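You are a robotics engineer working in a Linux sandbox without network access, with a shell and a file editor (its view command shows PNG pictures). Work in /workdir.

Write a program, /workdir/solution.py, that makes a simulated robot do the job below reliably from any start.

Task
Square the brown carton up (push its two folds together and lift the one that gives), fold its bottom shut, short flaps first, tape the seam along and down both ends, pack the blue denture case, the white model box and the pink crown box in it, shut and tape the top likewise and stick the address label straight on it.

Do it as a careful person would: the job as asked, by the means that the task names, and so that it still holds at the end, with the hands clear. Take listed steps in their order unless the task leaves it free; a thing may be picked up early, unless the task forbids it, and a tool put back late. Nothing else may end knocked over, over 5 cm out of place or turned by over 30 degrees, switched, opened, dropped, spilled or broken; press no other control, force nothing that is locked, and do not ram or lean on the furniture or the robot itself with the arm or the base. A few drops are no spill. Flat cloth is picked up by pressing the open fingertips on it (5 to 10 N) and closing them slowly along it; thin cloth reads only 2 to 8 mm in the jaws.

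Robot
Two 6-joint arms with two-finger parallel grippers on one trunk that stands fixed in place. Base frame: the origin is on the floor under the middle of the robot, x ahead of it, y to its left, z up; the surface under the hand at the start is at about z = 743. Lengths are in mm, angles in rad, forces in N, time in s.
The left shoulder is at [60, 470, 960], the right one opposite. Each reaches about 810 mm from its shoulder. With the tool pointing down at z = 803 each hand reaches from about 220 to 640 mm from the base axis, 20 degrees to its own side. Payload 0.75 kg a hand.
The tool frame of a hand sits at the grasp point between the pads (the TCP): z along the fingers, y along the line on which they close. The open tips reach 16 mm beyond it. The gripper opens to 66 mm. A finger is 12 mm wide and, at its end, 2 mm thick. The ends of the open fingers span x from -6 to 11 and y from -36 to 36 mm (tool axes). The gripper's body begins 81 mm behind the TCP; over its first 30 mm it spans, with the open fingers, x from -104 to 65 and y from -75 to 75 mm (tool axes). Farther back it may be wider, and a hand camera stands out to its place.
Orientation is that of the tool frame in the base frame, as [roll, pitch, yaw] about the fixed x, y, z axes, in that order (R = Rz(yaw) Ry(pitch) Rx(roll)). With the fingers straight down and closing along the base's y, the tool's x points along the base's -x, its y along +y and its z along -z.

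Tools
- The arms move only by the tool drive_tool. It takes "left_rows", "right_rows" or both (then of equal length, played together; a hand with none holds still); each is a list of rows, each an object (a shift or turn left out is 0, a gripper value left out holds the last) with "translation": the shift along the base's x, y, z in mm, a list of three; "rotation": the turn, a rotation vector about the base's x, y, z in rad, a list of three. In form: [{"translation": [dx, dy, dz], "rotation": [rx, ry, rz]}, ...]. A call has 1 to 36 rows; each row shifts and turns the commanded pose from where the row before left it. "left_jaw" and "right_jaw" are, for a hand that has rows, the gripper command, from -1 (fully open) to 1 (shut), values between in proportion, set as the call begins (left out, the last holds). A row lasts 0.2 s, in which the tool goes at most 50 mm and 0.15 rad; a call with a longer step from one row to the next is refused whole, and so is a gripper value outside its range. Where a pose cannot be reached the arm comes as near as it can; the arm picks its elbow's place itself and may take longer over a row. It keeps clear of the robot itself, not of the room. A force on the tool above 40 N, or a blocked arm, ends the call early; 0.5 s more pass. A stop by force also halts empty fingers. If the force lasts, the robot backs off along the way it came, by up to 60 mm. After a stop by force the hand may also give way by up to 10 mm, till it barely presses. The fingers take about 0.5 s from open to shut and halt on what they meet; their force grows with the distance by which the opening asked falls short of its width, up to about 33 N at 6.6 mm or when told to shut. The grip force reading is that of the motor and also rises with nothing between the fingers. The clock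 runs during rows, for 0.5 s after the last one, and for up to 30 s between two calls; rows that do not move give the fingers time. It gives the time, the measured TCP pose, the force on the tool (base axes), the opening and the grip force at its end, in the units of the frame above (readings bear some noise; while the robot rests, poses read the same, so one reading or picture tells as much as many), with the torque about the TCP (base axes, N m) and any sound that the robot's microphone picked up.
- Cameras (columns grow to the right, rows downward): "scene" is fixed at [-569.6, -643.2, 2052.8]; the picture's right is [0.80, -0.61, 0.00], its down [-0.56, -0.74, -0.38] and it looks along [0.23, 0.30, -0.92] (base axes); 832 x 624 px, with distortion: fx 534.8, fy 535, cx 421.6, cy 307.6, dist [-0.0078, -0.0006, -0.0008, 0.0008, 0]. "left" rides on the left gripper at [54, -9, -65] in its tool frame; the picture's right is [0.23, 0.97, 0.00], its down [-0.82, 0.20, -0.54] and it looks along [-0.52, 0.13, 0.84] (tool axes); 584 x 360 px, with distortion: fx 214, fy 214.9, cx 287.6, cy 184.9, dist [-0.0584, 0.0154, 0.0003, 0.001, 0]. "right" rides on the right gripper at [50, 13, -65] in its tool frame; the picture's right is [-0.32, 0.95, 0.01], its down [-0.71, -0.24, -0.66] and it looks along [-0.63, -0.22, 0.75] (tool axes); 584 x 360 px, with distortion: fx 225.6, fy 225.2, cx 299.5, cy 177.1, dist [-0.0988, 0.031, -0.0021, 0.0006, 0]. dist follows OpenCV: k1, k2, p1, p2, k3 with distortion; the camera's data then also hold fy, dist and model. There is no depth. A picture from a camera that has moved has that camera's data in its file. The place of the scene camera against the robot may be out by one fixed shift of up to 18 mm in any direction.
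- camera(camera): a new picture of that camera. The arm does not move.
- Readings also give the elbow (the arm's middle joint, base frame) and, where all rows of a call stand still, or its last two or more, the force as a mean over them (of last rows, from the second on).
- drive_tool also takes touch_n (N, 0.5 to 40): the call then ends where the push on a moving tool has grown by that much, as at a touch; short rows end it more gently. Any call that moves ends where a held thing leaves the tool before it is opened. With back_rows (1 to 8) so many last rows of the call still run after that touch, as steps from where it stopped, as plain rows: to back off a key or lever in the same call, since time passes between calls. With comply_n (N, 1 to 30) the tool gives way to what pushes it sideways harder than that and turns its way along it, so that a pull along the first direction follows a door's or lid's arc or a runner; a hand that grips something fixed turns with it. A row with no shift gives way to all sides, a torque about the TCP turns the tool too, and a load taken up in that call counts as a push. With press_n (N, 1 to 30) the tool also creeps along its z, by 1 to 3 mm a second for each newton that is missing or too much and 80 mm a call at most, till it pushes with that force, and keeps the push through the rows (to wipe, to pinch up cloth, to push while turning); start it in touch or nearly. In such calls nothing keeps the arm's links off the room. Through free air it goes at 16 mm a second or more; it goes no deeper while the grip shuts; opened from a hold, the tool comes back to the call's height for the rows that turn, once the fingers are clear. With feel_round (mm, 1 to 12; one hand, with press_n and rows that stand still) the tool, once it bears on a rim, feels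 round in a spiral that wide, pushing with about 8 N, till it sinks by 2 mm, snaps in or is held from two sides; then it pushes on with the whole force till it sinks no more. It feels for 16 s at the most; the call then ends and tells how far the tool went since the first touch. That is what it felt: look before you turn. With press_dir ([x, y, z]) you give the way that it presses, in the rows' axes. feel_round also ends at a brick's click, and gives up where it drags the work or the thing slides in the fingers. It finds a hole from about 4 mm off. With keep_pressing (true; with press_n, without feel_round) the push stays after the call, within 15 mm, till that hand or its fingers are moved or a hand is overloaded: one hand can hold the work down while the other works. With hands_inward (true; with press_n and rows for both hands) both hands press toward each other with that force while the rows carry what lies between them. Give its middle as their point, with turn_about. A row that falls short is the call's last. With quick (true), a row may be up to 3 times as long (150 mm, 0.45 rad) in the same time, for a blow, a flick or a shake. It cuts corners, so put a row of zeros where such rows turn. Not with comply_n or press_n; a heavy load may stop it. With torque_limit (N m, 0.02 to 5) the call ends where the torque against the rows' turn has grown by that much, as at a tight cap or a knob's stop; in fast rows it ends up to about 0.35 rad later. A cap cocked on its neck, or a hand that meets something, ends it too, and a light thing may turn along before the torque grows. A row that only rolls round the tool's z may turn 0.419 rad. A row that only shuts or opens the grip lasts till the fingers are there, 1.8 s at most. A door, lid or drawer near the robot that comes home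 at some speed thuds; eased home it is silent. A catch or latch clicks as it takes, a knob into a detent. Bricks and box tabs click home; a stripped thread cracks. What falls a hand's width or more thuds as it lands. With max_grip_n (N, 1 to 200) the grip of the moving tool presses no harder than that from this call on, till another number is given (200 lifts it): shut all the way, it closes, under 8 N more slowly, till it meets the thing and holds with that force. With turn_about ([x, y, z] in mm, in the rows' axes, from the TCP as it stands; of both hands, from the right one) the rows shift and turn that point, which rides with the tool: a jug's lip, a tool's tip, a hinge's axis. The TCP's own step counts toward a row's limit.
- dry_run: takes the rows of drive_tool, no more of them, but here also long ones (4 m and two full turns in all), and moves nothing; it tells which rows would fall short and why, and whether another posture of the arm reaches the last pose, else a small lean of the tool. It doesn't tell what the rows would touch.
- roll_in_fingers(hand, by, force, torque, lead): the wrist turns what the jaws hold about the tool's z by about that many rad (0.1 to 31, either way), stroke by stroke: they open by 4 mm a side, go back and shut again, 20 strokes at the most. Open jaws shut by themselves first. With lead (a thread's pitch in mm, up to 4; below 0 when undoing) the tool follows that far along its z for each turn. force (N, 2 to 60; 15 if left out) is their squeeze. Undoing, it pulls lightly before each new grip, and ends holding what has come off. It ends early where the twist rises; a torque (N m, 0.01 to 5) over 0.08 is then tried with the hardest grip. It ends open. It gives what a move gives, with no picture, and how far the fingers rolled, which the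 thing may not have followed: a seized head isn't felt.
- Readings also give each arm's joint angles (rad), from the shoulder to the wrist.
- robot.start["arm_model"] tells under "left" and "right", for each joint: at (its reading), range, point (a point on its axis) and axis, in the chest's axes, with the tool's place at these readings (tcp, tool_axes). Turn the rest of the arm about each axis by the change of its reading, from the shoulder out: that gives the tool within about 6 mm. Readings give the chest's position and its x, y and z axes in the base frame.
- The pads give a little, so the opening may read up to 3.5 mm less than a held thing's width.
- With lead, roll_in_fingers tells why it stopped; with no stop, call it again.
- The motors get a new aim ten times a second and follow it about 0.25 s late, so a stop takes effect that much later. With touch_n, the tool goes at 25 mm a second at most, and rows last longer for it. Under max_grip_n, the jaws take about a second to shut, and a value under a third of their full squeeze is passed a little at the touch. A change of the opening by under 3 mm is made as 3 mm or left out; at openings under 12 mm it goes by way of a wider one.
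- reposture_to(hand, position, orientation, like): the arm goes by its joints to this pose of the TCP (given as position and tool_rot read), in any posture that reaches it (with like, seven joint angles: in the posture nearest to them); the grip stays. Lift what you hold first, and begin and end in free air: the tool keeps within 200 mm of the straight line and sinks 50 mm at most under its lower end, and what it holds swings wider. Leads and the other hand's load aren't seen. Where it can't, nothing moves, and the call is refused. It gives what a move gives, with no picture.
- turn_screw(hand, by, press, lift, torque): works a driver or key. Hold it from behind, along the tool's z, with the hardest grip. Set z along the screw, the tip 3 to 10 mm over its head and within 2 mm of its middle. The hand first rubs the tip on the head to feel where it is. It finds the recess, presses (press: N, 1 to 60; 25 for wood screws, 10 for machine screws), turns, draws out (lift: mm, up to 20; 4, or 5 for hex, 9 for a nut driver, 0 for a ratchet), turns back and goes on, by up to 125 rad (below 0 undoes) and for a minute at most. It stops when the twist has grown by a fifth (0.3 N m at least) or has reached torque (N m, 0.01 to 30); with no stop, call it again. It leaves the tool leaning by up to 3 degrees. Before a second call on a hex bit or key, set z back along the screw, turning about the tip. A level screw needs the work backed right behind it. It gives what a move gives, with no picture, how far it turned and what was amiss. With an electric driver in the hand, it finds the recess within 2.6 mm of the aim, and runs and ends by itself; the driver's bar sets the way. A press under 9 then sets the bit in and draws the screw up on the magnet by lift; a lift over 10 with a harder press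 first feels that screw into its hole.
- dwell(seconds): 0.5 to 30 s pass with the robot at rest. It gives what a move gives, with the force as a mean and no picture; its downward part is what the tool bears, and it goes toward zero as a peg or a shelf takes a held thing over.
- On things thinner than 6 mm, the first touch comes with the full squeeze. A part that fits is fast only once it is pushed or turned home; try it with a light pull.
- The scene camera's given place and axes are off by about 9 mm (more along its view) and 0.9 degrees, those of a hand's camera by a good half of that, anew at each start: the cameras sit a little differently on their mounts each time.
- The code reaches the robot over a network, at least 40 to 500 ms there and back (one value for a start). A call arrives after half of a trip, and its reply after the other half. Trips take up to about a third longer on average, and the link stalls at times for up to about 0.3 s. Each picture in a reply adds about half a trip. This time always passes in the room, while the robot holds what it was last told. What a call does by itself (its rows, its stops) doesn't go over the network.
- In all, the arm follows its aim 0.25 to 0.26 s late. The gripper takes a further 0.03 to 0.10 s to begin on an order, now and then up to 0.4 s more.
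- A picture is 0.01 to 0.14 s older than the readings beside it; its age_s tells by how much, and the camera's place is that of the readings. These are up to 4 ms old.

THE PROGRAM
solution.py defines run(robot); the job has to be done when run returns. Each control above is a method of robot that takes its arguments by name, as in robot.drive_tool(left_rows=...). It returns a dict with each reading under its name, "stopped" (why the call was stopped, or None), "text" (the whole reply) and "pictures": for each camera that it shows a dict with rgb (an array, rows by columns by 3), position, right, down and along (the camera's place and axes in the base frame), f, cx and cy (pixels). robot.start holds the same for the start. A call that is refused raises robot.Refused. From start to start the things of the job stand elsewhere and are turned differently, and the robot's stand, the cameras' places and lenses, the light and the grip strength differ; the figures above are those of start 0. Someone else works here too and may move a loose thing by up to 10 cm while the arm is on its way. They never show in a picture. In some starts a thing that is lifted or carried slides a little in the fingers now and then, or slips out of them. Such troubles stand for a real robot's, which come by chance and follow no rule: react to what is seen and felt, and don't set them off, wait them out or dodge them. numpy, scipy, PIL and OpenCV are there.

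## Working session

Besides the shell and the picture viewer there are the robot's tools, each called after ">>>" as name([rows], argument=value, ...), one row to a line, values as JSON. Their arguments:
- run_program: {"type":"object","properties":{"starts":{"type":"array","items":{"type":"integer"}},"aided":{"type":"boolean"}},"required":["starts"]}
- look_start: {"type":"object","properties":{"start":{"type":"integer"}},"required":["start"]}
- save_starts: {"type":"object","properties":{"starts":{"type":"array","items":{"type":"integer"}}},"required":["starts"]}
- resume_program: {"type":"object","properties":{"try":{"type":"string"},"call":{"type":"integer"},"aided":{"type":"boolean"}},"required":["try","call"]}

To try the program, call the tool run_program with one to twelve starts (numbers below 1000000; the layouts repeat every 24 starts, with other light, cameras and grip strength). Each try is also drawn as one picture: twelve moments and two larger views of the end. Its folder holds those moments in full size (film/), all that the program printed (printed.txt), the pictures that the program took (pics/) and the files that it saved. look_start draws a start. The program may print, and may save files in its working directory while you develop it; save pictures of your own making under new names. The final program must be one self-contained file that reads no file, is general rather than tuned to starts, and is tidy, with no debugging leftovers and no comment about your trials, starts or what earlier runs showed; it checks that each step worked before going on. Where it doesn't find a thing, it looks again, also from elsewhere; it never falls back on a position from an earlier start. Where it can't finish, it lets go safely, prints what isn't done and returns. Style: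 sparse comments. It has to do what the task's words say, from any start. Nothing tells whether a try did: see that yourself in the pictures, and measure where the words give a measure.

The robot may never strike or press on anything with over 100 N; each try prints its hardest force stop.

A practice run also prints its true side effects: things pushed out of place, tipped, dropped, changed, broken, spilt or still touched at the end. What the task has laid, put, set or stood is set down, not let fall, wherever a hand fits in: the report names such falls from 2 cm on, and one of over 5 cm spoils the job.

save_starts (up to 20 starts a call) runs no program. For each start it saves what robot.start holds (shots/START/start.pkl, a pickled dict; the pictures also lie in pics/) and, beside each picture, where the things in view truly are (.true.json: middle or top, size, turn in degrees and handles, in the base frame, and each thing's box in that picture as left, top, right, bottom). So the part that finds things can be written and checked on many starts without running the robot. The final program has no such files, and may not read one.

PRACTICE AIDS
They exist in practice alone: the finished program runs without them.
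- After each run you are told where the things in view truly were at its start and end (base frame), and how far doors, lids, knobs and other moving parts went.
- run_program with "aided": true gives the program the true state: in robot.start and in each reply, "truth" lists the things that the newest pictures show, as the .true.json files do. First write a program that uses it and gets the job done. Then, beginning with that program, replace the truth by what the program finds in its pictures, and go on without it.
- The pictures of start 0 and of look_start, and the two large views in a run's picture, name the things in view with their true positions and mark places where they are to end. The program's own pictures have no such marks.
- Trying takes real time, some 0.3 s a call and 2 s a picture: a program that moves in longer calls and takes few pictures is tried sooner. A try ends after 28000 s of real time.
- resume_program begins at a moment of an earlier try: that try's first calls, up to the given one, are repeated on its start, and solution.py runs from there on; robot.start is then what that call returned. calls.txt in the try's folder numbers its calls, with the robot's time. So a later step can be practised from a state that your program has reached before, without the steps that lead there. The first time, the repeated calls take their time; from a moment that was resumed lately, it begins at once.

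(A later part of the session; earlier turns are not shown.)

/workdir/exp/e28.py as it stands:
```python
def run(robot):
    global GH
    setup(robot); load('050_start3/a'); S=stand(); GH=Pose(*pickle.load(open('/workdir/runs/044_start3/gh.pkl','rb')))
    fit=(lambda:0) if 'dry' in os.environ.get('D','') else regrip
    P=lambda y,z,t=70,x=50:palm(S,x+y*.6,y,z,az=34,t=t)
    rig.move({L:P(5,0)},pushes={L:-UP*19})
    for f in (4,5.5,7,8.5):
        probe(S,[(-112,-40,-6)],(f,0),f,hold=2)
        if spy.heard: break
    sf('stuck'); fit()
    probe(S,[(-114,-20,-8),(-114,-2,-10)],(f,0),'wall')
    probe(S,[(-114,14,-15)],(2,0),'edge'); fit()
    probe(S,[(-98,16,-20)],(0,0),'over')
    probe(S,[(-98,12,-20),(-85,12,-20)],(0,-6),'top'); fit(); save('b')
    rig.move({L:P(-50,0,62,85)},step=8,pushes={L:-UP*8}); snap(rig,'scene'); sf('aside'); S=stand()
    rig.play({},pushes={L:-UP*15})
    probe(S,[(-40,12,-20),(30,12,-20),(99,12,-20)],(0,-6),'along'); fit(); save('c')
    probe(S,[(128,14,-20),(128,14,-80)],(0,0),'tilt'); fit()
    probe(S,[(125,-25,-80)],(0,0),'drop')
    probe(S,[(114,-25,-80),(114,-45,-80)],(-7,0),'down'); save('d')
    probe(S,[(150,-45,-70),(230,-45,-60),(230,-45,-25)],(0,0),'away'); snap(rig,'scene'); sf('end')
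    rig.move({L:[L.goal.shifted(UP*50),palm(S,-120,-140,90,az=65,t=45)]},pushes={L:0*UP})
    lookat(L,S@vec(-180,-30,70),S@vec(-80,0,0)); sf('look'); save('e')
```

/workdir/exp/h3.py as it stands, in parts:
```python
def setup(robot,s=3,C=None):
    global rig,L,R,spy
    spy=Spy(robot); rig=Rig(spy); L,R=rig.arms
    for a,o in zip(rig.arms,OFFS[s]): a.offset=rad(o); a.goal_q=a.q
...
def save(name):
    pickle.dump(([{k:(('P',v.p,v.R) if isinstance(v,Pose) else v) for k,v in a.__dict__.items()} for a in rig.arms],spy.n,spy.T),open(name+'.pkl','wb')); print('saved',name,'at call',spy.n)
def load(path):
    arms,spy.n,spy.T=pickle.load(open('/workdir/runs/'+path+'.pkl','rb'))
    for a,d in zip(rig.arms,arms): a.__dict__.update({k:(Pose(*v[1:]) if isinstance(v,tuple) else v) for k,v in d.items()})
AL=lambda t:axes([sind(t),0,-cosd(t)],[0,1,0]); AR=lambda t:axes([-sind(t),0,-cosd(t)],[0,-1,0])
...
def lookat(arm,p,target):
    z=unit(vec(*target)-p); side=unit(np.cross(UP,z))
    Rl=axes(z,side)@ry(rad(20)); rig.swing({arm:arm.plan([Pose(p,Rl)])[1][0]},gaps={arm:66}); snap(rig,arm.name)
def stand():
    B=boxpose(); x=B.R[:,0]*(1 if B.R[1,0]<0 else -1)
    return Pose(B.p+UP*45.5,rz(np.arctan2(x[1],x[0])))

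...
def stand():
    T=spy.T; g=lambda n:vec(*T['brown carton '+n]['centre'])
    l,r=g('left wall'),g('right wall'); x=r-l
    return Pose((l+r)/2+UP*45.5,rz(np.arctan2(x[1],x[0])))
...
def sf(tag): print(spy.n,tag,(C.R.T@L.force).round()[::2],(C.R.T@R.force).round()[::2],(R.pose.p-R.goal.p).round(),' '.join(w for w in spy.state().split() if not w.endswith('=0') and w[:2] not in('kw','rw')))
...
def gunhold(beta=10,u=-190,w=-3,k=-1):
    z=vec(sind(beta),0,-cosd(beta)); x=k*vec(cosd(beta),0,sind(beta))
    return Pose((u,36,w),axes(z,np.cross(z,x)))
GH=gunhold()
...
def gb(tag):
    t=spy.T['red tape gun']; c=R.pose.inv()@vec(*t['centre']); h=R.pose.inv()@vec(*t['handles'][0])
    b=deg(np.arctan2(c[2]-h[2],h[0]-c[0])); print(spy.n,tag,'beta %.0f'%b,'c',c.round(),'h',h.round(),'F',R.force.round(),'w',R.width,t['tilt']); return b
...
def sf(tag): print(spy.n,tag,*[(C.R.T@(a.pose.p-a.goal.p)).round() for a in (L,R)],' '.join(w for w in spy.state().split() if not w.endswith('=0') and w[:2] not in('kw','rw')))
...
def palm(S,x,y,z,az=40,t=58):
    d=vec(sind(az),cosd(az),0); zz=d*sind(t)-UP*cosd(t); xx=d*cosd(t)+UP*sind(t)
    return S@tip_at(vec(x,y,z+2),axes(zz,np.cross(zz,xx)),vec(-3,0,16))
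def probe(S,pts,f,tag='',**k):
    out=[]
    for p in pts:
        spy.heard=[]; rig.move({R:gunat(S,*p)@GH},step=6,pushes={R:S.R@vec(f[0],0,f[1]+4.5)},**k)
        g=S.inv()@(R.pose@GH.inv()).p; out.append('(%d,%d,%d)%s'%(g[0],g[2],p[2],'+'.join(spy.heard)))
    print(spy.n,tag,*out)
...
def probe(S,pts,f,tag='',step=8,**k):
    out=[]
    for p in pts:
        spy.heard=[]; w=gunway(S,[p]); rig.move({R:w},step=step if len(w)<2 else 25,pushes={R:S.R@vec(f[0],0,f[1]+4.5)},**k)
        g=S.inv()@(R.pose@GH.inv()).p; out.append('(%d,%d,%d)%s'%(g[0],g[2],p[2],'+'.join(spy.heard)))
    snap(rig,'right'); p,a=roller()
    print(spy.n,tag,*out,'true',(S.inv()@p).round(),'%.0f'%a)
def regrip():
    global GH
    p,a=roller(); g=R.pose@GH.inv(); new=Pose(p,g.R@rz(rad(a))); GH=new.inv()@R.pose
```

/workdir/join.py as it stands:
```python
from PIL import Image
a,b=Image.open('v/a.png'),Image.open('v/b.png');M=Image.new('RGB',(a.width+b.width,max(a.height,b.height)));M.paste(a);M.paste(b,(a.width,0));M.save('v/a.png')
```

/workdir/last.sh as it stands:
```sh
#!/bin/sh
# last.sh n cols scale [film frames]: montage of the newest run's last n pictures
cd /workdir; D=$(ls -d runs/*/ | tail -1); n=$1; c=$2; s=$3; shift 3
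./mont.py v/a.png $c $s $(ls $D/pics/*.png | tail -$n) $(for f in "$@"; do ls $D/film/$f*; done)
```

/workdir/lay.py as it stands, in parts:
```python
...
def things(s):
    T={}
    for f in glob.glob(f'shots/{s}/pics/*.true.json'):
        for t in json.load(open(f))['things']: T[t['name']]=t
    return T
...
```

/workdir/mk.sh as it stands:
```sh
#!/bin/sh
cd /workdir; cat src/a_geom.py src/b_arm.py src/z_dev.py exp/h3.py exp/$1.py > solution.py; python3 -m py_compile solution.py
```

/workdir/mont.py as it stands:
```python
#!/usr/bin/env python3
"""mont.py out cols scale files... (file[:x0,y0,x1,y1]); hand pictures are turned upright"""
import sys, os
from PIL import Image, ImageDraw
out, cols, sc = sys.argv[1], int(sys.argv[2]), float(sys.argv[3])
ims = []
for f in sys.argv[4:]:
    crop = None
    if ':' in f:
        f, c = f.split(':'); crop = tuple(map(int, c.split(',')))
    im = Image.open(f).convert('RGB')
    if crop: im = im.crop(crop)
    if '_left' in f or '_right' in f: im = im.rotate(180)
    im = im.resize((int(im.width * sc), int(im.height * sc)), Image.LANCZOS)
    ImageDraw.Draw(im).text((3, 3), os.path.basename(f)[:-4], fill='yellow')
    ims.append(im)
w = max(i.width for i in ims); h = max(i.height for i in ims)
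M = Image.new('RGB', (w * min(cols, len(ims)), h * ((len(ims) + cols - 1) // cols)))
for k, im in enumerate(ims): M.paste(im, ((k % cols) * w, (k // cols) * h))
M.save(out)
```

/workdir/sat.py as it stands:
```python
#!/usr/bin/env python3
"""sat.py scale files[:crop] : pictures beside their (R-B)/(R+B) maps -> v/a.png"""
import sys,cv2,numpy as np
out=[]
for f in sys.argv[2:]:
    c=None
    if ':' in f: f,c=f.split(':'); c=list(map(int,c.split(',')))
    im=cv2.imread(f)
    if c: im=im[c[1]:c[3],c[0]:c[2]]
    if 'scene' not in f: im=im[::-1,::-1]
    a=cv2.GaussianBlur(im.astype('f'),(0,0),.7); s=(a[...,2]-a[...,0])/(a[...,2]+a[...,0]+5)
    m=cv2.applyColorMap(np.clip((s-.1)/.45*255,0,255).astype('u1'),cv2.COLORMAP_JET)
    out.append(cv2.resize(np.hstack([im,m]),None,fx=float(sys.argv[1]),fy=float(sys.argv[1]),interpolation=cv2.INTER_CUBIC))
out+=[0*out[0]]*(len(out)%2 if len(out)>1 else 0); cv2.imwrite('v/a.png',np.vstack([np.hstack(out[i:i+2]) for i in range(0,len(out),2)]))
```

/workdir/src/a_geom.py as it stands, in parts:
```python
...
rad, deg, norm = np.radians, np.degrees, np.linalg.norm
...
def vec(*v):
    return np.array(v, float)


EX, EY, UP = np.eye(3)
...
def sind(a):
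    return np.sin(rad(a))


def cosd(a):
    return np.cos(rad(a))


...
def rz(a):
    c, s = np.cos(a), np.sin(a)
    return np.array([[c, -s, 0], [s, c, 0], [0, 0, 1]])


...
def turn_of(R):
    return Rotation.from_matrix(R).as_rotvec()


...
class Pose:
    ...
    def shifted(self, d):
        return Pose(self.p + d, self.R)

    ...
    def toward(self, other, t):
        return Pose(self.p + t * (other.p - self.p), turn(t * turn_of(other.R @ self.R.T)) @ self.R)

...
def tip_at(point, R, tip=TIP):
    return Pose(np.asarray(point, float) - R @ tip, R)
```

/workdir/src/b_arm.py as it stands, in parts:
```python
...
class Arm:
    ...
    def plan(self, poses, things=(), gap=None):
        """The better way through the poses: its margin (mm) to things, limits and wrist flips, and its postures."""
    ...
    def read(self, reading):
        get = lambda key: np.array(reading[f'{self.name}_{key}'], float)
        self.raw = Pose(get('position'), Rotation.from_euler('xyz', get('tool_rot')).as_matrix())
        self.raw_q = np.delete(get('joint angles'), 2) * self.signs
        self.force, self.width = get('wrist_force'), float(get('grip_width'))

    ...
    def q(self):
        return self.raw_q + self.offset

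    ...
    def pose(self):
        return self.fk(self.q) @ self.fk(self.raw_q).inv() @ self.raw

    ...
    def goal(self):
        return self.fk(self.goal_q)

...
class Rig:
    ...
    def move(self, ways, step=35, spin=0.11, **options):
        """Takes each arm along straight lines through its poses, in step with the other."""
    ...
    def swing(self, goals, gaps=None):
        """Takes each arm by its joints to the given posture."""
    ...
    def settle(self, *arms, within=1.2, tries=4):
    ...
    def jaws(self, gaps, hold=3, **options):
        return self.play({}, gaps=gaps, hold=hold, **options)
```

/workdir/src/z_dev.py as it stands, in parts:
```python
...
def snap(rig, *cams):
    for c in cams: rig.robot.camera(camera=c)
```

>>> resume_program(try="050_start3", call=141, aided=true)

```text
start 3: the program crashed; ended at 260 s after 9 calls; force stops 0; side effects: wj carton back bottom is still touched; wj gun is still touched; wj carton front bottom is still touched; picture: runs/052_start3/film.png
truly, at the start (base frame, mm): brown carton middle [384.0, -32.0, 743.0], turned -72.0 degrees; blue denture case middle [373.0, 136.0, 761.0], turned 132.0 degrees; brown carton inside top [347.0, -44.0, 815.0], turned -72.0 degrees; white model box middle [559.0, 181.0, 765.0], turned -59.0 degrees; pink crown box middle [458.0, 172.0, 754.0], turned 147.0 degrees; address label middle [696.0, 163.0, 816.0], turned -87.0 degrees; brown carton back bottom flap middle [351.0, -190.0, 752.0], turned to 0.0 degrees (shut 90.0, open 0.0); brown carton front bottom flap middle [307.0, -57.0, 743.0], turned to 0.0 degrees (shut 90.0, open 0.0); brown carton left bottom flap middle [301.0, -28.0, 749.0], turned to 0.0 degrees (shut 90.0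, open 0.0); brown carton back wall middle [428.0, -164.0, 752.0], turned to 178.0 degrees (shut 90.0, open 0.0); brown carton left wall middle [375.0, -3.0, 749.0], turned to 2.0 degrees (shut 90.0, open 0.0); brown carton right bottom flap middle [365.0, -217.0, 745.0], turned to -0.0 degrees (shut 90.0, open 0.0); brown carton left top flap middle [448.0, 21.0, 749.0], turned to 0.0 degrees (shut 90.0, open 0.0); brown carton right wall middle [438.0, -193.0, 745.0], turned to 2.0 degrees (shut 90.0, open 0.0); brown carton back top flap middle [506.0, -139.0, 752.0], turned to 0.0 degrees (shut 90.0, open 0.0); brown carton front top flap middle [461.0, -6.0, 743.0], turned to 0.0 degrees (shut 90.0, open 0.0)
truly, at the end (base frame, mm): brown carton middle [329.0, -61.0, 857.0], turned -62.0 degrees; blue denture case middle [381.0, 145.0, 761.0], turned 136.0 degrees; white model box middle [559.0, 181.0, 765.0], turned -59.0 degrees; pink crown box middle [458.0, 172.0, 754.0], turned 147.0 degrees; address label middle [696.0, 163.0, 816.0], turned -87.0 degrees; brown carton right bottom flap middle [424.0, -86.0, 899.0], turned to 90.0 degrees (shut 90.0, open 0.0); brown carton back bottom flap middle [424.0, -10.0, 903.0], turned to 90.3 degrees (shut 90.0, open 0.0); brown carton front bottom flap middle [361.0, -45.0, 903.0], turned to 90.2 degrees (shut 90.0, open 0.0); brown carton right wall middle [441.0, -117.0, 857.0], turned to 90.1 degrees (shut 90.0, open 0.0); brown carton back wall middle [456.0, 7.0, 858.0], turned to 89.9 degrees (shut 90.0, open 0.0); brown carton left bottom flap middle [361.0, 31.0, 899.0], turned to 90.0 degrees (shut 90.0, open 0.0); brown carton right top flap middle [441.0, -117.0, 780.0], turned to 0.2 degrees (shut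 90.0, open 0.0); red tape gun middle [346.0, 100.0, 1000.0], turned 127.0 degrees; brown carton left wall middle [344.0, 63.0, 857.0], turned to 90.1 degrees (shut 90.0, open 0.0); brown carton front top flap middle [334.0, -59.0, 776.0], turned to 7.9 degrees (shut 90.0, open 0.0); carton leaflet middle [752.0, -158.0, 874.0], turned -92.0 degrees
truly, parts that move: brown carton back bottom flap turns from 90 (shut) to 0 (open) degrees: 0 at the start, 0 to 90.3 on the way, 90.3 at the end; brown carton front bottom flap turns from 90 (shut) to 0 (open) degrees: 0 at the start, 0 to 90.2 on the way, 90.2 at the end; brown carton left bottom flap turns from 90 (shut) to 0 (open) degrees: 0 at the start, 0 to 90 on the way, 90 at the end; brown carton back wall turns from 90 (shut) to 0 (open) degrees: 178 at the start, 89.9 to 178 on the way, 89.9 at the end; brown carton left wall turns from 90 (shut) to 0 (open) degrees: 2 at the start, 2 to 90.1 on the way, 90.1 at the end; brown carton right bottom flap turns from 90 (shut) to 0 (open) degrees: -0 at the start, -0 to 90 on the way, 90 at the end; brown carton left top flap turns from 90 (shut) to 0 (open) degrees: 0 at the start, 0 to 0 on the way, 0 at the end; brown carton right wall turns from 90 (shut) to 0 (open) degrees: 2 at the start, 2 to 90.1 on the way, 90.1 at the end
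144 4 (-107,-45,-6) true [-121.   -9.  -61.] 3
146 5.5 (-101,-46,-6) true [-122.   -5.  -62.] 4
148 7 (-94,-46,-6) true [-122.    1.  -61.] 6
150 8.5 (-91,-39,-6) true [-121.    3.  -54.] 6
150 stuck [-5. 14. -0.] [19. 17.  1.] C=[329, -61, 857] y-62 t90 fb=90 ft=7 kb=90 lb=90 lw=90 rb=90
Traceback (most recent call last):
  File "solution.py", line 659, in run
    probe(S,[(-114,-20,-8),(-114,-2,-10)],(f,0),'wall')
    ~~~~~^^^^^^^^^^^^^^^^^^^^^^^^^^^^^^^^^^^^^^^^^^^^^^
  File "solution.py", line 642, in probe
    spy.heard=[]; w=gunway(S,[p]); rig.move({R:w},step=step if len(w)<2 else 25,pushes={R:S.R@vec(f[0],0,f[1]+4.5)},**k)
                                   ~~~~~~~~^^^^^^^^^^^^^^^^^^^^^^^^^^^^^^^^^^^^^^^^^^^^^^^^^^^^^^^^^^^^^^^^^^^^^^^^^^^^^
  File "solution.py", line 319, in move
    raise Failed(f'the {arm.name} arm does not reach {b.p.round()} {deg(q).round()}')
<run_path>.Failed: the right arm does not reach [ 352.   67. 1150.] [ 68.  46.  10. -20.  92.  34.]
```

```bash
cd /workdir && D=$(ls -d runs/*/ | tail -1); ./sat.py 3 $(ls $D/pics/*scene.png | tail -1):560,215,690,335; mv v/a.png v/b.png; ./last.sh 1 1 1; python3 join.py
```

```text
ls: cannot access 'runs/052_start3//pics/*scene.png': No such file or directory
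[ WARN:0@0.009] global loadsave.cpp:275 findDecoder imread_(''): can't open/read file: check file path/integrity
Traceback (most recent call last):
  File "/workdir/./sat.py", line 9, in <module>
    if c: im=im[c[1]:c[3],c[0]:c[2]]
             ~~^^^^^^^^^^^^^^^^^^^^^
TypeError: 'NoneType' object is not subscriptable
```

View /workdir/v/a.png

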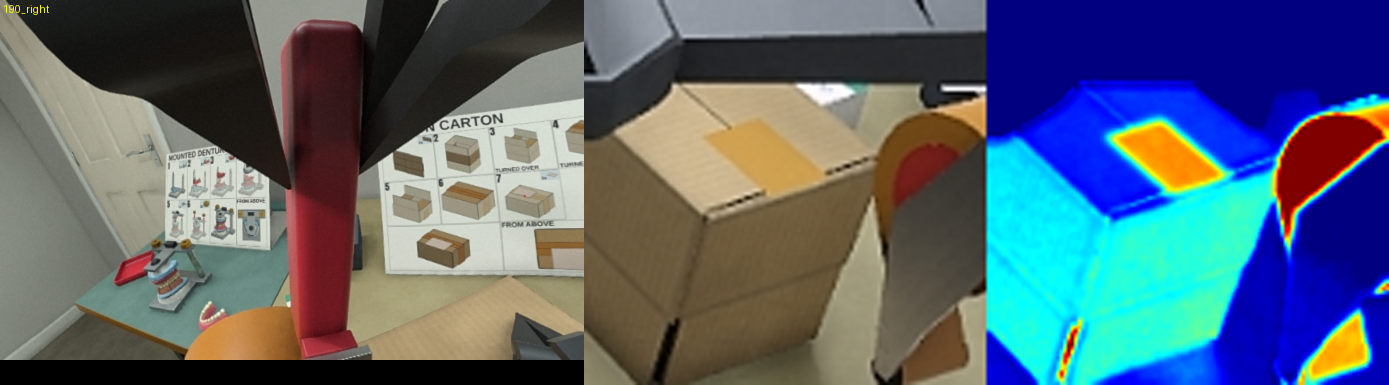

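```bash
cd /workdir && python3 - <<'EOF'
s=open('exp/e28.py').read()
s=s.replace("    rig.move({L:P(5,0)},pushes={L:-UP*19})\n","").replace("(4,5.5,7,8.5)","(4,6,8,10)").replace("(-112,-40,-6)","(-112,-8,-8)").replace("sf('stuck'); fit()","sf('stuck')")
s=s.replace("    probe(S,[(-114,-20,-8),(-114,-2,-10)],(f,0),'wall')\n","    probe(S,[(-114,-2,-15)],(f,0),'wall'); fit()\n").replace("(-114,14,-15)","(-114,14,-30)").replace("(-98,16,-20)","(-98,16,-30)").replace("(-98,12,-20),(-85,12,-20)","(-98,12,-28),(-87,12,-28)")
open('exp/e28.py','w').write(s)
EOF
./mk.sh e28 && D=dry python3 dry.py | grep -v '^1'
```

```text
    arms 3 at 1/2 [661, 642, 321]
saved b at call 149
    arms 6 at 0/9 [662, 321]
    arms 6 at 2/9 [664, 642, 321]
saved c at call 151
saved d at call 154
saved e at call 157
```

>>> resume_program(try="050_start3", call=141, aided=true)

```text
start 3: the program ran to its end; ended at 299 s after 41 calls; force stops 0; side effects: wj gun is still touched; picture: runs/053_start3/film.png
truly, at the start (base frame, mm): brown carton middle [384.0, -32.0, 743.0], turned -72.0 degrees; blue denture case middle [373.0, 136.0, 761.0], turned 132.0 degrees; brown carton inside top [347.0, -44.0, 815.0], turned -72.0 degrees; white model box middle [559.0, 181.0, 765.0], turned -59.0 degrees; pink crown box middle [458.0, 172.0, 754.0], turned 147.0 degrees; address label middle [696.0, 163.0, 816.0], turned -87.0 degrees; brown carton back bottom flap middle [351.0, -190.0, 752.0], turned to 0.0 degrees (shut 90.0, open 0.0); brown carton front bottom flap middle [307.0, -57.0, 743.0], turned to 0.0 degrees (shut 90.0, open 0.0); brown carton left bottom flap middle [301.0, -28.0, 749.0], turned to 0.0 degrees (shut 90.0, open 0.0); brown carton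 back wall middle [428.0, -164.0, 752.0], turned to 178.0 degrees (shut 90.0, open 0.0); brown carton left wall middle [375.0, -3.0, 749.0], turned to 2.0 degrees (shut 90.0, open 0.0); brown carton right bottom flap middle [365.0, -217.0, 745.0], turned to -0.0 degrees (shut 90.0, open 0.0); brown carton left top flap middle [448.0, 21.0, 749.0], turned to 0.0 degrees (shut 90.0, open 0.0); brown carton right wall middle [438.0, -193.0, 745.0], turned to 2.0 degrees (shut 90.0, open 0.0); brown carton back top flap middle [506.0, -139.0, 752.0], turned to 0.0 degrees (shut 90.0, open 0.0); brown carton front top flap middle [461.0, -6.0, 743.0], turned to 0.0 degrees (shut 90.0, open 0.0)
truly, at the end (base frame, mm): brown carton middle [341.0, -58.0, 858.0], turned -60.0 degrees; blue denture case middle [381.0, 145.0, 761.0], turned 136.0 degrees; brown carton inside top [403.0, -22.0, 897.0], turned -60.0 degrees; white model box middle [559.0, 181.0, 765.0], turned -59.0 degrees; pink crown box middle [458.0, 172.0, 754.0], turned 147.0 degrees; address label middle [696.0, 163.0, 816.0], turned -87.0 degrees; brown carton left bottom flap middle [370.0, 36.0, 899.0], turned to 90.0 degrees (shut 90.0, open 0.0); brown carton left wall middle [353.0, 67.0, 858.0], turned to 90.0 degrees (shut 90.0, open 0.0); red tape gun middle [527.0, -243.0, 1005.0], turned 110.0 degrees; brown carton front bottom flap middle [372.0, -40.0, 903.0], turned to 90.3 degrees (shut 90.0, open 0.0); brown carton back bottom flap middle [435.0, -4.0, 903.0], turned to 90.3 degrees (shut 90.0, open 0.0); brown carton left top flap middle [353.0, 67.0, 780.0], turned to 0.0 degrees (shut 90.0, open 0.0); brown carton back wall middle [465.0, 14.0, 858.0], turned to 90.0 degrees (shut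 90.0, open 0.0); brown carton right bottom flap middle [436.0, -79.0, 899.0], turned to 90.0 degrees (shut 90.0, open 0.0); brown carton front top flap middle [342.0, -57.0, 776.0], turned to 1.6 degrees (shut 90.0, open 0.0); brown carton right wall middle [454.0, -110.0, 858.0], turned to 90.0 degrees (shut 90.0, open 0.0)
truly, parts that move: brown carton back bottom flap turns from 90 (shut) to 0 (open) degrees: 0 at the start, 0 to 90.3 on the way, 90.3 at the end; brown carton front bottom flap turns from 90 (shut) to 0 (open) degrees: 0 at the start, 0 to 90.3 on the way, 90.3 at the end; brown carton left bottom flap turns from 90 (shut) to 0 (open) degrees: 0 at the start, 0 to 90 on the way, 90 at the end; brown carton back wall turns from 90 (shut) to 0 (open) degrees: 178 at the start, 90 to 178 on the way, 90 at the end; brown carton left wall turns from 90 (shut) to 0 (open) degrees: 2 at the start, 2 to 90 on the way, 90 at the end; brown carton right bottom flap turns from 90 (shut) to 0 (open) degrees: -0 at the start, -0 to 90 on the way, 90 at the end; brown carton left top flap turns from 90 (shut) to 0 (open) degrees: 0 at the start, 0 to 0 on the way, 0 at the end; brown carton right wall turns from 90 (shut) to 0 (open) degrees: 2 at the start, 2 to 90 on the way, 90 at the end
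143 4 (-106,-5,-8) true [-113.   -5.  -20.] 1
145 6 (-100,-5,-8) true [-113.   -0.  -20.] 2
147 8 (-90,-15,-8) true [-112.    7.  -30.] 4
149 10 (-83,-2,-8) true [-114.   11.  -14.] 6
149 stuck [-3. 11. -0.] [27. 23.  5.] C=[340, -64, 857] y-62 t90 fb=90 ft=5 kb=90 rb=90
151 wall (-82,-3,-15) true [-116.   16.  -14.] 7
153 edge (-107,17,-30) true [-86.   8.  11.] -5
155 over (-94,15,-30) true [-91.   7.  11.] -1
158 top (-96,15,-28)rip (-93,15,-28) true [-89.   6.  11.] -2
saved b at call 158
160 aside [ 0.  1. -0.] [-3. -2.  3.] C=[341, -63, 857] y-62 t90 fb=90 ft=4 kb=90 rb=90
165 along (-41,9,-20)rip (27,10,-20)rip, rip (96,9,-20)rip, rip true [95. -2. 12.] 1
saved c at call 165
168 tilt (131,13,-20) (129,4,-80) true [133.   2.  -9.] -2
170 drop (124,-31,-80) true [126.  -4. -34.] -0
173 down (100,-35,-80)rip (100,-52,-80) true [108.  11. -74.] -5
saved d at call 173
177 away (153,-51,-70) (232,-48,-60)snap (228,-46,-25) true [249.  14. -50.] -5
178 end [-0.  1. -0.] [-3. -1. -1.] C=[338, -59, 857] y-60 t90 fb=90 ft=3 kb=90 rb=90
182 look [ 1. -1.  2.] [-2. -1. -1.] C=[341, -58, 858] y-60 t90 fb=90 ft=1 kb=90 lb=90 lw=90 rb=90
saved e at call 182
```

```bash
cd /workdir && D=$(ls -d runs/*/ | tail -1); ./sat.py 3 $(ls $D/pics/*scene.png | tail -1):560,215,690,335; mv v/a.png v/b.png; ./last.sh 1 1 1; python3 join.py
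```

```text
(no output)
```

View /workdir/v/a.png

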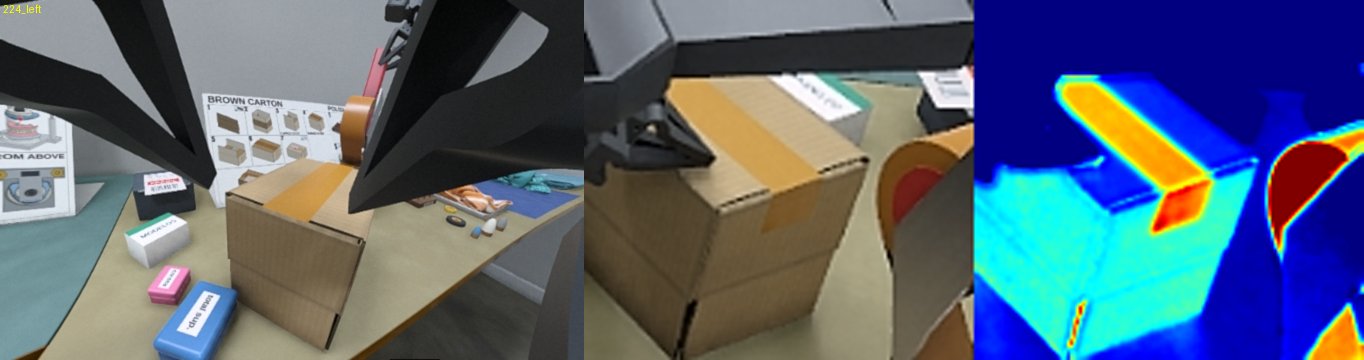

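```bash
cd /workdir; cat > exp/e29.py <<'EOF'
def drag(S,S1,at,out,f=8,t=15):
    H=lambda S,z:S@Pose((*at,z+2),rz(rad(out+180)))@tip_at((0,0,0),AL(t),vec(8,0,16))
    way=[H(S.toward(S1,k),0) for k in np.linspace(0,1,13)]
    rig.swing({L:L.plan([H(S,50)]+way)[1][0]},gaps={L:66})
    rig.move({L:H(S,10)}); rig.settle(L); rig.move({L:way[0]},step=5,pushes={L:-UP*f},hold=2)
    rig.move({L:way[1:]},step=15,hold=2); print((L.pose.p-L.goal.p).round(),deg(turn_of(L.pose.R@L.goal.R.T)).round())
    rig.move({L:H(S1,50)},pushes={L:0*UP},step=15); snap(rig,'left'); S=stand(); print('want',S1.p,deg(S1.yaw),'got',S.p,deg(S.yaw)); sf('')
    return S1 if 'dry' in os.environ.get('D','') else S
def run(robot):
    setup(robot); load('053_start3/e'); S=stand()
    rig.move({R:R.goal.shifted(vec(-20,-110,0))})
    S=drag(S,Pose((415,-70,903),rz(rad(15))),(-84,27),180)
    S=drag(S,Pose((415,-70,903),rz(rad(100))),(50,60),90); save('a')
EOF
./mk.sh e29 && D=dry python3 dry.py -v
```

```text
    right room 0.87 jump 0.07 [-10.   7.  81.  42.  77. -34.] end [-10.   7.  81.  42.  77. -34.]
    left room 0.80 jump 0.02 [-50.  24.  75.  -3.  67.  11.] end [-50.  24.  75.  -3.  67.  11.]
    left room 0.77 jump 0.06 [-50.  25.  80.  -3.  60.  11.] end [-50.  25.  80.  -3.  60.  11.]
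    left room 0.76 jump 0.01 [-50.  26.  81.  -3.  58.  11.] end [-50.  26.  81.  -3.  58.  11.]Traceback (most recent call last):
  File "/workdir/dry.py", line 24, in <module>
    g['run'](Fake())
    ~~~~~~~~^^^^^^^^
  File "solution.py", line 660, in run
    S=drag(S,Pose((415,-70,903),rz(rad(15))),(-84,27),180)
  File "solution.py", line 654, in drag
    rig.move({L:way[1:]},step=15,hold=2); print((L.pose.p-L.goal.p).round(),deg(turn_of(L.pose.R@L.goal.R.T)).round())
    ~~~~~~~~^^^^^^^^^^^^^^^^^^^^^^^^^^^^
  File "solution.py", line 319, in move
    raise Failed(f'the {arm.name} arm does not reach {b.p.round()} {deg(q).round()}')
Failed: the left arm does not reach [330. -65. 923.] [-68.  65.   9.  15. 103. -79.]
```

```bash
cd /workdir && python3 - <<'EOF'
import numpy as np
from lay import things
def all_(s):
    T=things(s)
    if s+24<40:
        for k,v in things(s+24).items(): T.setdefault(k,v)
    return T
for s in range(24):
    T=all_(s); c=T.get('brown carton')
    if not c: print(s,'none'); continue
    p=np.array(c['centre'][:2]); a=np.radians(c['yaw']); u=np.array([np.cos(a),np.sin(a)]); v=np.array([-u[1],u[0]])
    dl=lambda q:np.hypot(q[0]-60,q[1]-470); dr=lambda q:np.hypot(q[0]-60,q[1]+470)
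    it=[T[n]['centre'][:2] for n in('blue denture case','white model box','pink crown box') if n in T]
    g=T.get('red tape gun'); lab=T.get('address label')
    print(s,p.astype(int),int(c['yaw']),'dL %d dR %d'%(dl(p),dr(p)),'items',*['(%d,%d)'%tuple(q) for q in it],'maxL %d'%max(map(dl,it)),'gun',g and '(%d,%d)%d'%(*g['centre'][:2],g['yaw']),'lab',lab and '(%d,%d)%d'%(*lab['centre'][:2],lab['yaw']))
EOF
```

```text
0 [ 358 -178] -73 dL 713 dR 417 items (456,15) (444,138) (596,-65) maxL 757 gun (528,-452)18 lab (598,67)-82
1 [ 405 -149] -49 dL 708 dR 471 items (324,67) (480,21) (402,121) maxL 614 gun (513,-463)9 lab (619,74)-82
2 [392  21] -68 dL 558 dR 592 items (333,179) (402,317) (442,241) maxL 445 gun None lab (517,247)-84
3 [384 -32] -72 dL 597 dR 544 items (373,136) (559,181) (458,172) maxL 576 gun None lab (696,163)-87
4 [492 -49] -86 dL 675 dR 603 items (521,254) (466,149) (558,80) maxL 632 gun None lab (661,187)-86
5 [443 -34] -87 dL 633 dR 580 items (515,136) (394,172) (593,104) maxL 646 gun None lab (688,146)-74
6 [ 317 -238] -106 dL 753 dR 346 items (317,-43) (461,-47) (449,49) maxL 654 gun (430,-560)-1 lab (586,-42)-101
7 [ 402 -115] -105 dL 677 dR 492 items (335,83) (427,72) (499,15) maxL 632 gun (354,-439)-27 lab (605,56)-91
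8 [405 -24] -99 dL 602 dR 563 items (485,178) (387,190) (571,-89) maxL 757 gun (410,-346)19 lab (641,130)-93
9 [ 402 -114] -24 dL 676 dR 493 items (553,39) (387,162) (563,177) maxL 654 gun None lab (669,135)-97
10 [435   3] -58 dL 598 dR 603 items (470,315) (346,183) (483,221) maxL 490 gun None lab (595,197)-59
11 [ 361 -178] -36 dL 714 dR 419 items (324,50) (457,-37) (394,22) maxL 643 gun (350,-521)1 lab (596,-44)-100
12 [ 368 -175] -96 dL 714 dR 426 items (336,65) (419,30) (536,-181) maxL 806 gun (436,-565)-19 lab (528,-30)-87
13 [396 -99] -95 dL 660 dR 500 items (324,156) (588,-5) (394,100) maxL 710 gun (403,-447)-21 lab (599,110)-95
14 [375 -83] -71 dL 636 dR 498 items (284,166) (403,158) (381,52) maxL 527 gun None lab (513,159)-86
15 [373  12] -69 dL 554 dR 574 items (344,216) (245,269) (466,278) maxL 449 gun None lab (588,301)-80
16 [ 393 -145] -85 dL 699 dR 465 items (353,67) (448,70) (371,-17) maxL 577 gun None lab (628,91)-108
17 [ 456 -133] -96 dL 721 dR 519 items (456,142) (323,106) (459,41) maxL 585 gun (481,-434)-36 lab (571,59)-74
18 none
19 [418 -67] -51 dL 645 dR 539 items (302,126) (392,160) (489,236) maxL 488 gun None lab (649,194)-55
20 [ 423 -114] -76 dL 687 dR 508 items (400,194) (302,18) (417,38) maxL 560 gun None lab (548,149)-76
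21 [381  22] -83 dL 551 dR 587 items (352,198) (481,266) (438,197) maxL 467 gun (467,-302)-2 lab (633,148)-113
22 [425  26] -72 dL 574 dR 615 items (333,254) (421,238) (562,271) maxL 540 gun None lab (691,229)-100
23 [443 -69] -93 dL 661 dR 554 items (424,166) (335,161) (551,151) maxL 585 gun None lab (633,153)-87
```

```bash
cd /workdir && cat >> exp/h3.py <<'EOF'
G3=Pose((449,-366,770),rz(rad(13)))@Pose((143,-53,0))
def gunarc(G,a,t=None):
    t=5+20*a/65 if t is None else t
    return G@tip_at((10-246*cosd(a)+24*sind(a),36,-28+246*sind(a)+24*cosd(a)),gunhold(t).R,vec(0,0,13))
def laygun(G=G3):
    rig.move({R:gunarc(G,72).shifted(UP*40)}); rig.settle(R)
    rig.move({R:gunarc(G,72)},step=8,pushes={R:UP*3})
    rig.move({R:[gunarc(G,a) for a in range(66,-1,-6)]},step=20,pushes={R:UP*1},hold=2)
    rig.jaws({R:46}); rig.move({R:R.goal.shifted(UP*80)},pushes={R:0*UP}); snap(rig,'right'); t=spy.T['red tape gun']; print('laid',t['centre'],t['yaw'],t['tilt'],spy.heard); R.load=np.zeros((0,4))
def drag(A,S,S1,at,out,f=8,t=12):
    H=lambda S,z:S@Pose((*at,z+2),rz(rad(out+180)))@tip_at((0,0,0),AL(t),vec(8,0,16))
    way=[H(S.toward(S1,k),0) for k in np.linspace(0,1,13)]
    rig.swing({A:A.plan([H(S,50)]+way)[1][0]},gaps={A:66})
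    rig.move({A:H(S,10)}); rig.settle(A); rig.move({A:way[0]},step=5,pushes={A:-UP*f},hold=2)
    rig.move({A:way[1:]},step=15,hold=2); print((A.pose.p-A.goal.p).round(),deg(turn_of(A.pose.R@A.goal.R.T)).round())
    rig.move({A:H(S1,50)},pushes={A:0*UP},step=15); snap(rig,A.name,'scene'); S=stand(); print('want',S1.p,deg(S1.yaw),'got',S.p,deg(S.yaw)); sf('')
    return S1 if 'dry' in os.environ.get('D','') else S
EOF
cat > exp/e29.py <<'EOF'
def run(robot):
    setup(robot); load('053_start3/e'); S=stand()
    rig.move({L:L.goal.shifted(vec(-20,100,80))})
    T=lambda t,z,x=500:Pose((x,-400,z),rz(rad(13))@gunhold(t).R)
    rig.move({R:[T(40,1100),T(-22,1060,470)]},hold=2); snap(rig,'right'); gb('back')
    laygun(); rig.move({R:R.goal.shifted(UP*120)}); save('g')
    S=drag(R,S,Pose((415,-70,903),rz(rad(-140))),(84,-27),0)
    S=drag(R,S,Pose((415,-70,903),rz(rad(-250))),(50,60),90); save('a')
EOF
./mk.sh e29 && D=dry python3 dry.py
```

```text
    right room 0.09 jump 0.14 [ 10.  28.  52.  -1. 121.  -3.] end [ 10.  28.  52.  -1. 121.  -3.]
laid [527.0, -243.0, 1005.0] 110.0 88 []
saved g at call 184
[0. 0. 0.] [ 0.  0. -0.]
want [415. -70. 903.] -140.0 got [403.5 -21.5 903.5] -60.28999135822399
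[ 0. -0.  0.] [-0. -0.  0.]
want [415. -70. 903.] 109.99999999999999 got [403.5 -21.5 903.5] -60.28999135822399
saved a at call 188
```

>>> resume_program(try="053_start3", call=182, aided=true)

```text
start 3: the program ran to its end; ended at 353 s after 30 calls; force stops 0; side effects: none; picture: runs/054_start3/film.png
truly, at the start (base frame, mm): brown carton middle [384.0, -32.0, 743.0], turned -72.0 degrees; blue denture case middle [373.0, 136.0, 761.0], turned 132.0 degrees; brown carton inside top [347.0, -44.0, 815.0], turned -72.0 degrees; white model box middle [559.0, 181.0, 765.0], turned -59.0 degrees; pink crown box middle [458.0, 172.0, 754.0], turned 147.0 degrees; address label middle [696.0, 163.0, 816.0], turned -87.0 degrees; brown carton back bottom flap middle [351.0, -190.0, 752.0], turned to 0.0 degrees (shut 90.0, open 0.0); brown carton front bottom flap middle [307.0, -57.0, 743.0], turned to 0.0 degrees (shut 90.0, open 0.0); brown carton left bottom flap middle [301.0, -28.0, 749.0], turned to 0.0 degrees (shut 90.0, open 0.0); brown carton back wall middle [428.0, -164.0, 752.0], turned to 178.0 degrees (shut 90.0, open 0.0); brown carton left wall middle [375.0, -3.0, 749.0], turned to 2.0 degrees (shut 90.0, open 0.0); brown carton right bottom flap middle [365.0, -217.0, 745.0], turned to -0.0 degrees (shut 90.0, open 0.0); brown carton left top flap middle [448.0, 21.0, 749.0], turned to 0.0 degrees (shut 90.0, open 0.0); brown carton right wall middle [438.0, -193.0, 745.0], turned to 2.0 degrees (shut 90.0, open 0.0); brown carton back top flap middle [506.0, -139.0, 752.0], turned to 0.0 degrees (shut 90.0, open 0.0); brown carton front top flap middle [461.0, -6.0, 743.0], turned to 0.0 degrees (shut 90.0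, open 0.0)
truly, at the end (base frame, mm): brown carton middle [355.0, 64.0, 858.0], turned -170.0 degrees; blue denture case middle [381.0, 145.0, 761.0], turned 136.0 degrees; brown carton inside top [367.0, -7.0, 897.0], turned -170.0 degrees; white model box middle [559.0, 181.0, 765.0], turned -59.0 degrees; pink crown box middle [458.0, 172.0, 754.0], turned 147.0 degrees; address label middle [696.0, 163.0, 816.0], turned -87.0 degrees; brown carton back bottom flap middle [373.0, -43.0, 903.0], turned to 90.3 degrees (shut 90.0, open 0.0); brown carton right bottom flap middle [301.0, -18.0, 899.0], turned to 90.0 degrees (shut 90.0, open 0.0); brown carton front bottom flap middle [361.0, 29.0, 903.0], turned to 90.3 degrees (shut 90.0, open 0.0); brown carton left bottom flap middle [432.0, 4.0, 899.0], turned to 90.0 degrees (shut 90.0, open 0.0); brown carton back wall middle [379.0, -78.0, 858.0], turned to 90.0 degrees (shut 90.0, open 0.0); brown carton right wall middle [266.0, -24.0, 858.0], turned to 90.0 degrees (shut 90.0, open 0.0); brown carton left wall middle [467.0, 10.0, 858.0], turned to 90.0 degrees (shut 90.0, open 0.0); brown carton back top flap middle [379.0, -79.0, 776.0], turned to -1.0 degrees (shut 90.0, open 0.0); brown carton right top flap middle [266.0, -24.0, 780.0], turned to 0.2 degrees (shut 90.0, open 0.0); brown carton front top flap middle [355.0, 63.0, 776.0], turned to 1.8 degrees (shut 90.0, open 0.0)
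truly, parts that move: brown carton back bottom flap turns from 90 (shut) to 0 (open) degrees: 0 at the start, 0 to 90.3 on the way, 90.3 at the end; brown carton front bottom flap turns from 90 (shut) to 0 (open) degrees: 0 at the start, 0 to 90.3 on the way, 90.3 at the end; brown carton left bottom flap turns from 90 (shut) to 0 (open) degrees: 0 at the start, 0 to 90 on the way, 90 at the end; brown carton back wall turns from 90 (shut) to 0 (open) degrees: 178 at the start, 90 to 178 on the way, 90 at the end; brown carton left wall turns from 90 (shut) to 0 (open) degrees: 2 at the start, 2 to 90 on the way, 90 at the end; brown carton right bottom flap turns from 90 (shut) to 0 (open) degrees: -0 at the start, -0 to 90 on the way, 90 at the end; brown carton left top flap turns from 90 (shut) to 0 (open) degrees: 0 at the start, 0 to 0 on the way, 0 at the end; brown carton right wall turns from 90 (shut) to 0 (open) degrees: 2 at the start, 2 to 90 on the way, 90 at the end
185 back beta 94 c [  2.  21. 123.] h [-5.  4. 30.] F [-12.  -2.  -9.] w 21.8 116
laid [468.0, -359.0, 770.0] 13.0 0 []
saved g at call 194
[ 4. -4.  2.] [-0. -0. -0.]
want [415. -70. 903.] -140.0 got [396.  -34.  903.5] -109.50244850666223
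203  [-0. -2.  1.] [ 0.  1. -1.] C=[329, -10, 858] y-110 t90 fb=90 ft=1 kb=90 lb=90 lw=90 rb=90
[ 2. -2.  2.] [-0. -0.  0.]
want [415. -70. 903.] 109.99999999999999 got [366.5  -7.  903.5] -170.39905924102897
212  [-0. -2.  1.] [ 2. -0. -1.] C=[355, 64, 858] y-170 t90 fb=90 ft=1 kb=90 kt=-1 lb=90 lw=90 rb=90
saved a at call 212
```

```bash
cd /workdir; cat > exp/e28.py <<'EOF'
def run(robot):
    global GH
    setup(robot); load('053_start3/e'); S=stand(); GH=Pose(*pickle.load(open('/workdir/runs/044_start3/gh.pkl','rb')))
    fit=(lambda:0) if 'dry' in os.environ.get('D','') else regrip
    regrip()
    P=lambda z:palm(S,35,-55,z,az=34,t=60)
    rig.swing({L:L.plan([P(70).shifted(vec(-90,80,0)),P(0)])[1][0]},gaps={L:0}); rig.move({L:P(20)}); rig.move({L:P(0)},step=6,pushes={L:-UP*15})
    probe(S,[(135,-62,-85)],(0,0),'by'); fit()
    probe(S,[(113,-62,-85),(113,-75,-85)],(-6,0),'low wall')
    probe(S,[(150,-45,-70),(230,-45,-60),(230,-45,-25)],(0,0),'away'); snap(rig,'scene')
    probe(S,[(130,35,-35),(-70,30,-35)],(0,0),'over',step=25); fit()
    probe(S,[(-70,12,-32),(-97,12,-32)],(0,-5),'top')
    probe(S,[(-132,14,-35),(-135,-5,-30),(-130,-32,-12)],(0,0),'back'); save('a')
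    probe(S,[(-113,-32,-8)],(5,0),'press')
    probe(S,[(-113,-32,-5),(-113,-15,-10)],(9,0),'press')
    probe(S,[(-140,-10,-30),(-140,35,-40),(130,55,-40)],(0,0),'off',step=20)
    rig.move({L:[L.goal.shifted(UP*50),palm(S,-120,-140,90,az=65,t=45)]},pushes={L:0*UP})
    lookat(L,S@vec(-180,-30,70),S@vec(-80,0,0)); sf('look'); save('e')
EOF
./mk.sh e28 && D=dry python3 dry.py | grep -v '^1'
```

```text
saved a at call 189
saved e at call 193
```

>>> resume_program(try="053_start3", call=182, aided=true)

```text
start 3: the program ran to its end; ended at 348 s after 37 calls; force stops 0; side effects: wj gun is still touched; picture: runs/055_start3/film.png
truly, at the start (base frame, mm): brown carton middle [384.0, -32.0, 743.0], turned -72.0 degrees; blue denture case middle [373.0, 136.0, 761.0], turned 132.0 degrees; brown carton inside top [347.0, -44.0, 815.0], turned -72.0 degrees; white model box middle [559.0, 181.0, 765.0], turned -59.0 degrees; pink crown box middle [458.0, 172.0, 754.0], turned 147.0 degrees; address label middle [696.0, 163.0, 816.0], turned -87.0 degrees; brown carton back bottom flap middle [351.0, -190.0, 752.0], turned to 0.0 degrees (shut 90.0, open 0.0); brown carton front bottom flap middle [307.0, -57.0, 743.0], turned to 0.0 degrees (shut 90.0, open 0.0); brown carton left bottom flap middle [301.0, -28.0, 749.0], turned to 0.0 degrees (shut 90.0, open 0.0); brown carton back wall middle [428.0, -164.0, 752.0], turned to 178.0 degrees (shut 90.0, open 0.0); brown carton left wall middle [375.0, -3.0, 749.0], turned to 2.0 degrees (shut 90.0, open 0.0); brown carton right bottom flap middle [365.0, -217.0, 745.0], turned to -0.0 degrees (shut 90.0, open 0.0); brown carton left top flap middle [448.0, 21.0, 749.0], turned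 to 0.0 degrees (shut 90.0, open 0.0); brown carton right wall middle [438.0, -193.0, 745.0], turned to 2.0 degrees (shut 90.0, open 0.0); brown carton back top flap middle [506.0, -139.0, 752.0], turned to 0.0 degrees (shut 90.0, open 0.0); brown carton front top flap middle [461.0, -6.0, 743.0], turned to 0.0 degrees (shut 90.0, open 0.0)
truly, at the end (base frame, mm): brown carton middle [335.0, -48.0, 858.0], turned -59.0 degrees; blue denture case middle [377.0, 153.0, 761.0], turned 132.0 degrees; brown carton inside top [397.0, -11.0, 897.0], turned -59.0 degrees; white model box middle [559.0, 181.0, 765.0], turned -59.0 degrees; pink crown box middle [458.0, 172.0, 754.0], turned 147.0 degrees; address label middle [696.0, 163.0, 816.0], turned -87.0 degrees; brown carton left bottom flap middle [363.0, 45.0, 899.0], turned to 90.0 degrees (shut 90.0, open 0.0); brown carton left wall middle [344.0, 76.0, 858.0], turned to 90.0 degrees (shut 90.0, open 0.0); red tape gun middle [478.0, -186.0, 1100.0], turned 122.0 degrees; brown carton front bottom flap middle [366.0, -30.0, 903.0], turned to 90.3 degrees (shut 90.0, open 0.0); brown carton back bottom flap middle [428.0, 7.0, 903.0], turned to 90.2 degrees (shut 90.0, open 0.0); brown carton left top flap middle [344.0, 76.0, 780.0], turned to 0.1 degrees (shut 90.0, open 0.0); brown carton back wall middle [458.0, 26.0, 858.0], turned to 90.0 degrees (shut 90.0, open 0.0); brown carton right bottom flap middle [431.0, -68.0, 899.0], turned to 90.0 degrees (shut 90.0, open 0.0); brown carton front top flap middle [336.0, -48.0, 776.0], turned to 1.0 degrees (shut 90.0, open 0.0); brown carton right wall middle [449.0, -99.0, 858.0], turned to 90.0 degrees (shut 90.0, open 0.0)
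truly, parts that move: brown carton back bottom flap turns from 90 (shut) to 0 (open) degrees: 0 at the start, 0 to 90.3 on the way, 90.2 at the end; brown carton front bottom flap turns from 90 (shut) to 0 (open) degrees: 0 at the start, 0 to 90.3 on the way, 90.3 at the end; brown carton left bottom flap turns from 90 (shut) to 0 (open) degrees: 0 at the start, 0 to 90 on the way, 90 at the end; brown carton back wall turns from 90 (shut) to 0 (open) degrees: 178 at the start, 90 to 178 on the way, 90 at the end; brown carton left wall turns from 90 (shut) to 0 (open) degrees: 2 at the start, 2 to 90 on the way, 90 at the end; brown carton right bottom flap turns from 90 (shut) to 0 (open) degrees: -0 at the start, -0 to 90 on the way, 90 at the end; brown carton left top flap turns from 90 (shut) to 0 (open) degrees: 0 at the start, 0 to 0.1 on the way, 0.1 at the end; brown carton right wall turns from 90 (shut) to 0 (open) degrees: 2 at the start, 2 to 90 on the way, 90 at the end
188 by (136,-69,-85) true [136.  -1. -72.] 1
191 low wall (104,-72,-85) (102,-80,-85) true [102.  -1. -83.] -0
195 away (152,-51,-70) (232,-47,-60) (229,-46,-25) true [228.   1. -46.] -0
199 over (135,30,-35) (-68,29,-35) true [-69.  -3.  30.] -1
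202 top (-67,9,-32) (-93,8,-32)rip true [-97.  -5.  10.] 1
206 back (-125,13,-35)snap (-132,-4,-30) (-131,-29,-12) true [-137.   -6.  -29.] 1
saved a at call 206
208 press (-94,-27,-8)rip true [-128.   -6.  -26.] 7
211 press (-81,-26,-5) (-81,-16,-10) true [-128.   -4.  -13.] 9
215 off (-131,-14,-30) (-132,30,-40) (135,51,-40)snap true [126. -21.  54.] 2
219 look [ 1. -1.  2.] [ 2. -1.  0.] C=[335, -48, 858] y-59 t90 fb=90 ft=1 kb=90 lb=90 lw=90 rb=90
saved e at call 219
```

```bash
cd /workdir && D=$(ls -d runs/*/ | tail -1); ./sat.py 3 $(ls $D/pics/*scene.png | tail -1):560,215,690,335; mv v/a.png v/b.png; ./last.sh 1 1 1; python3 join.py
```

```text
(no output)
```

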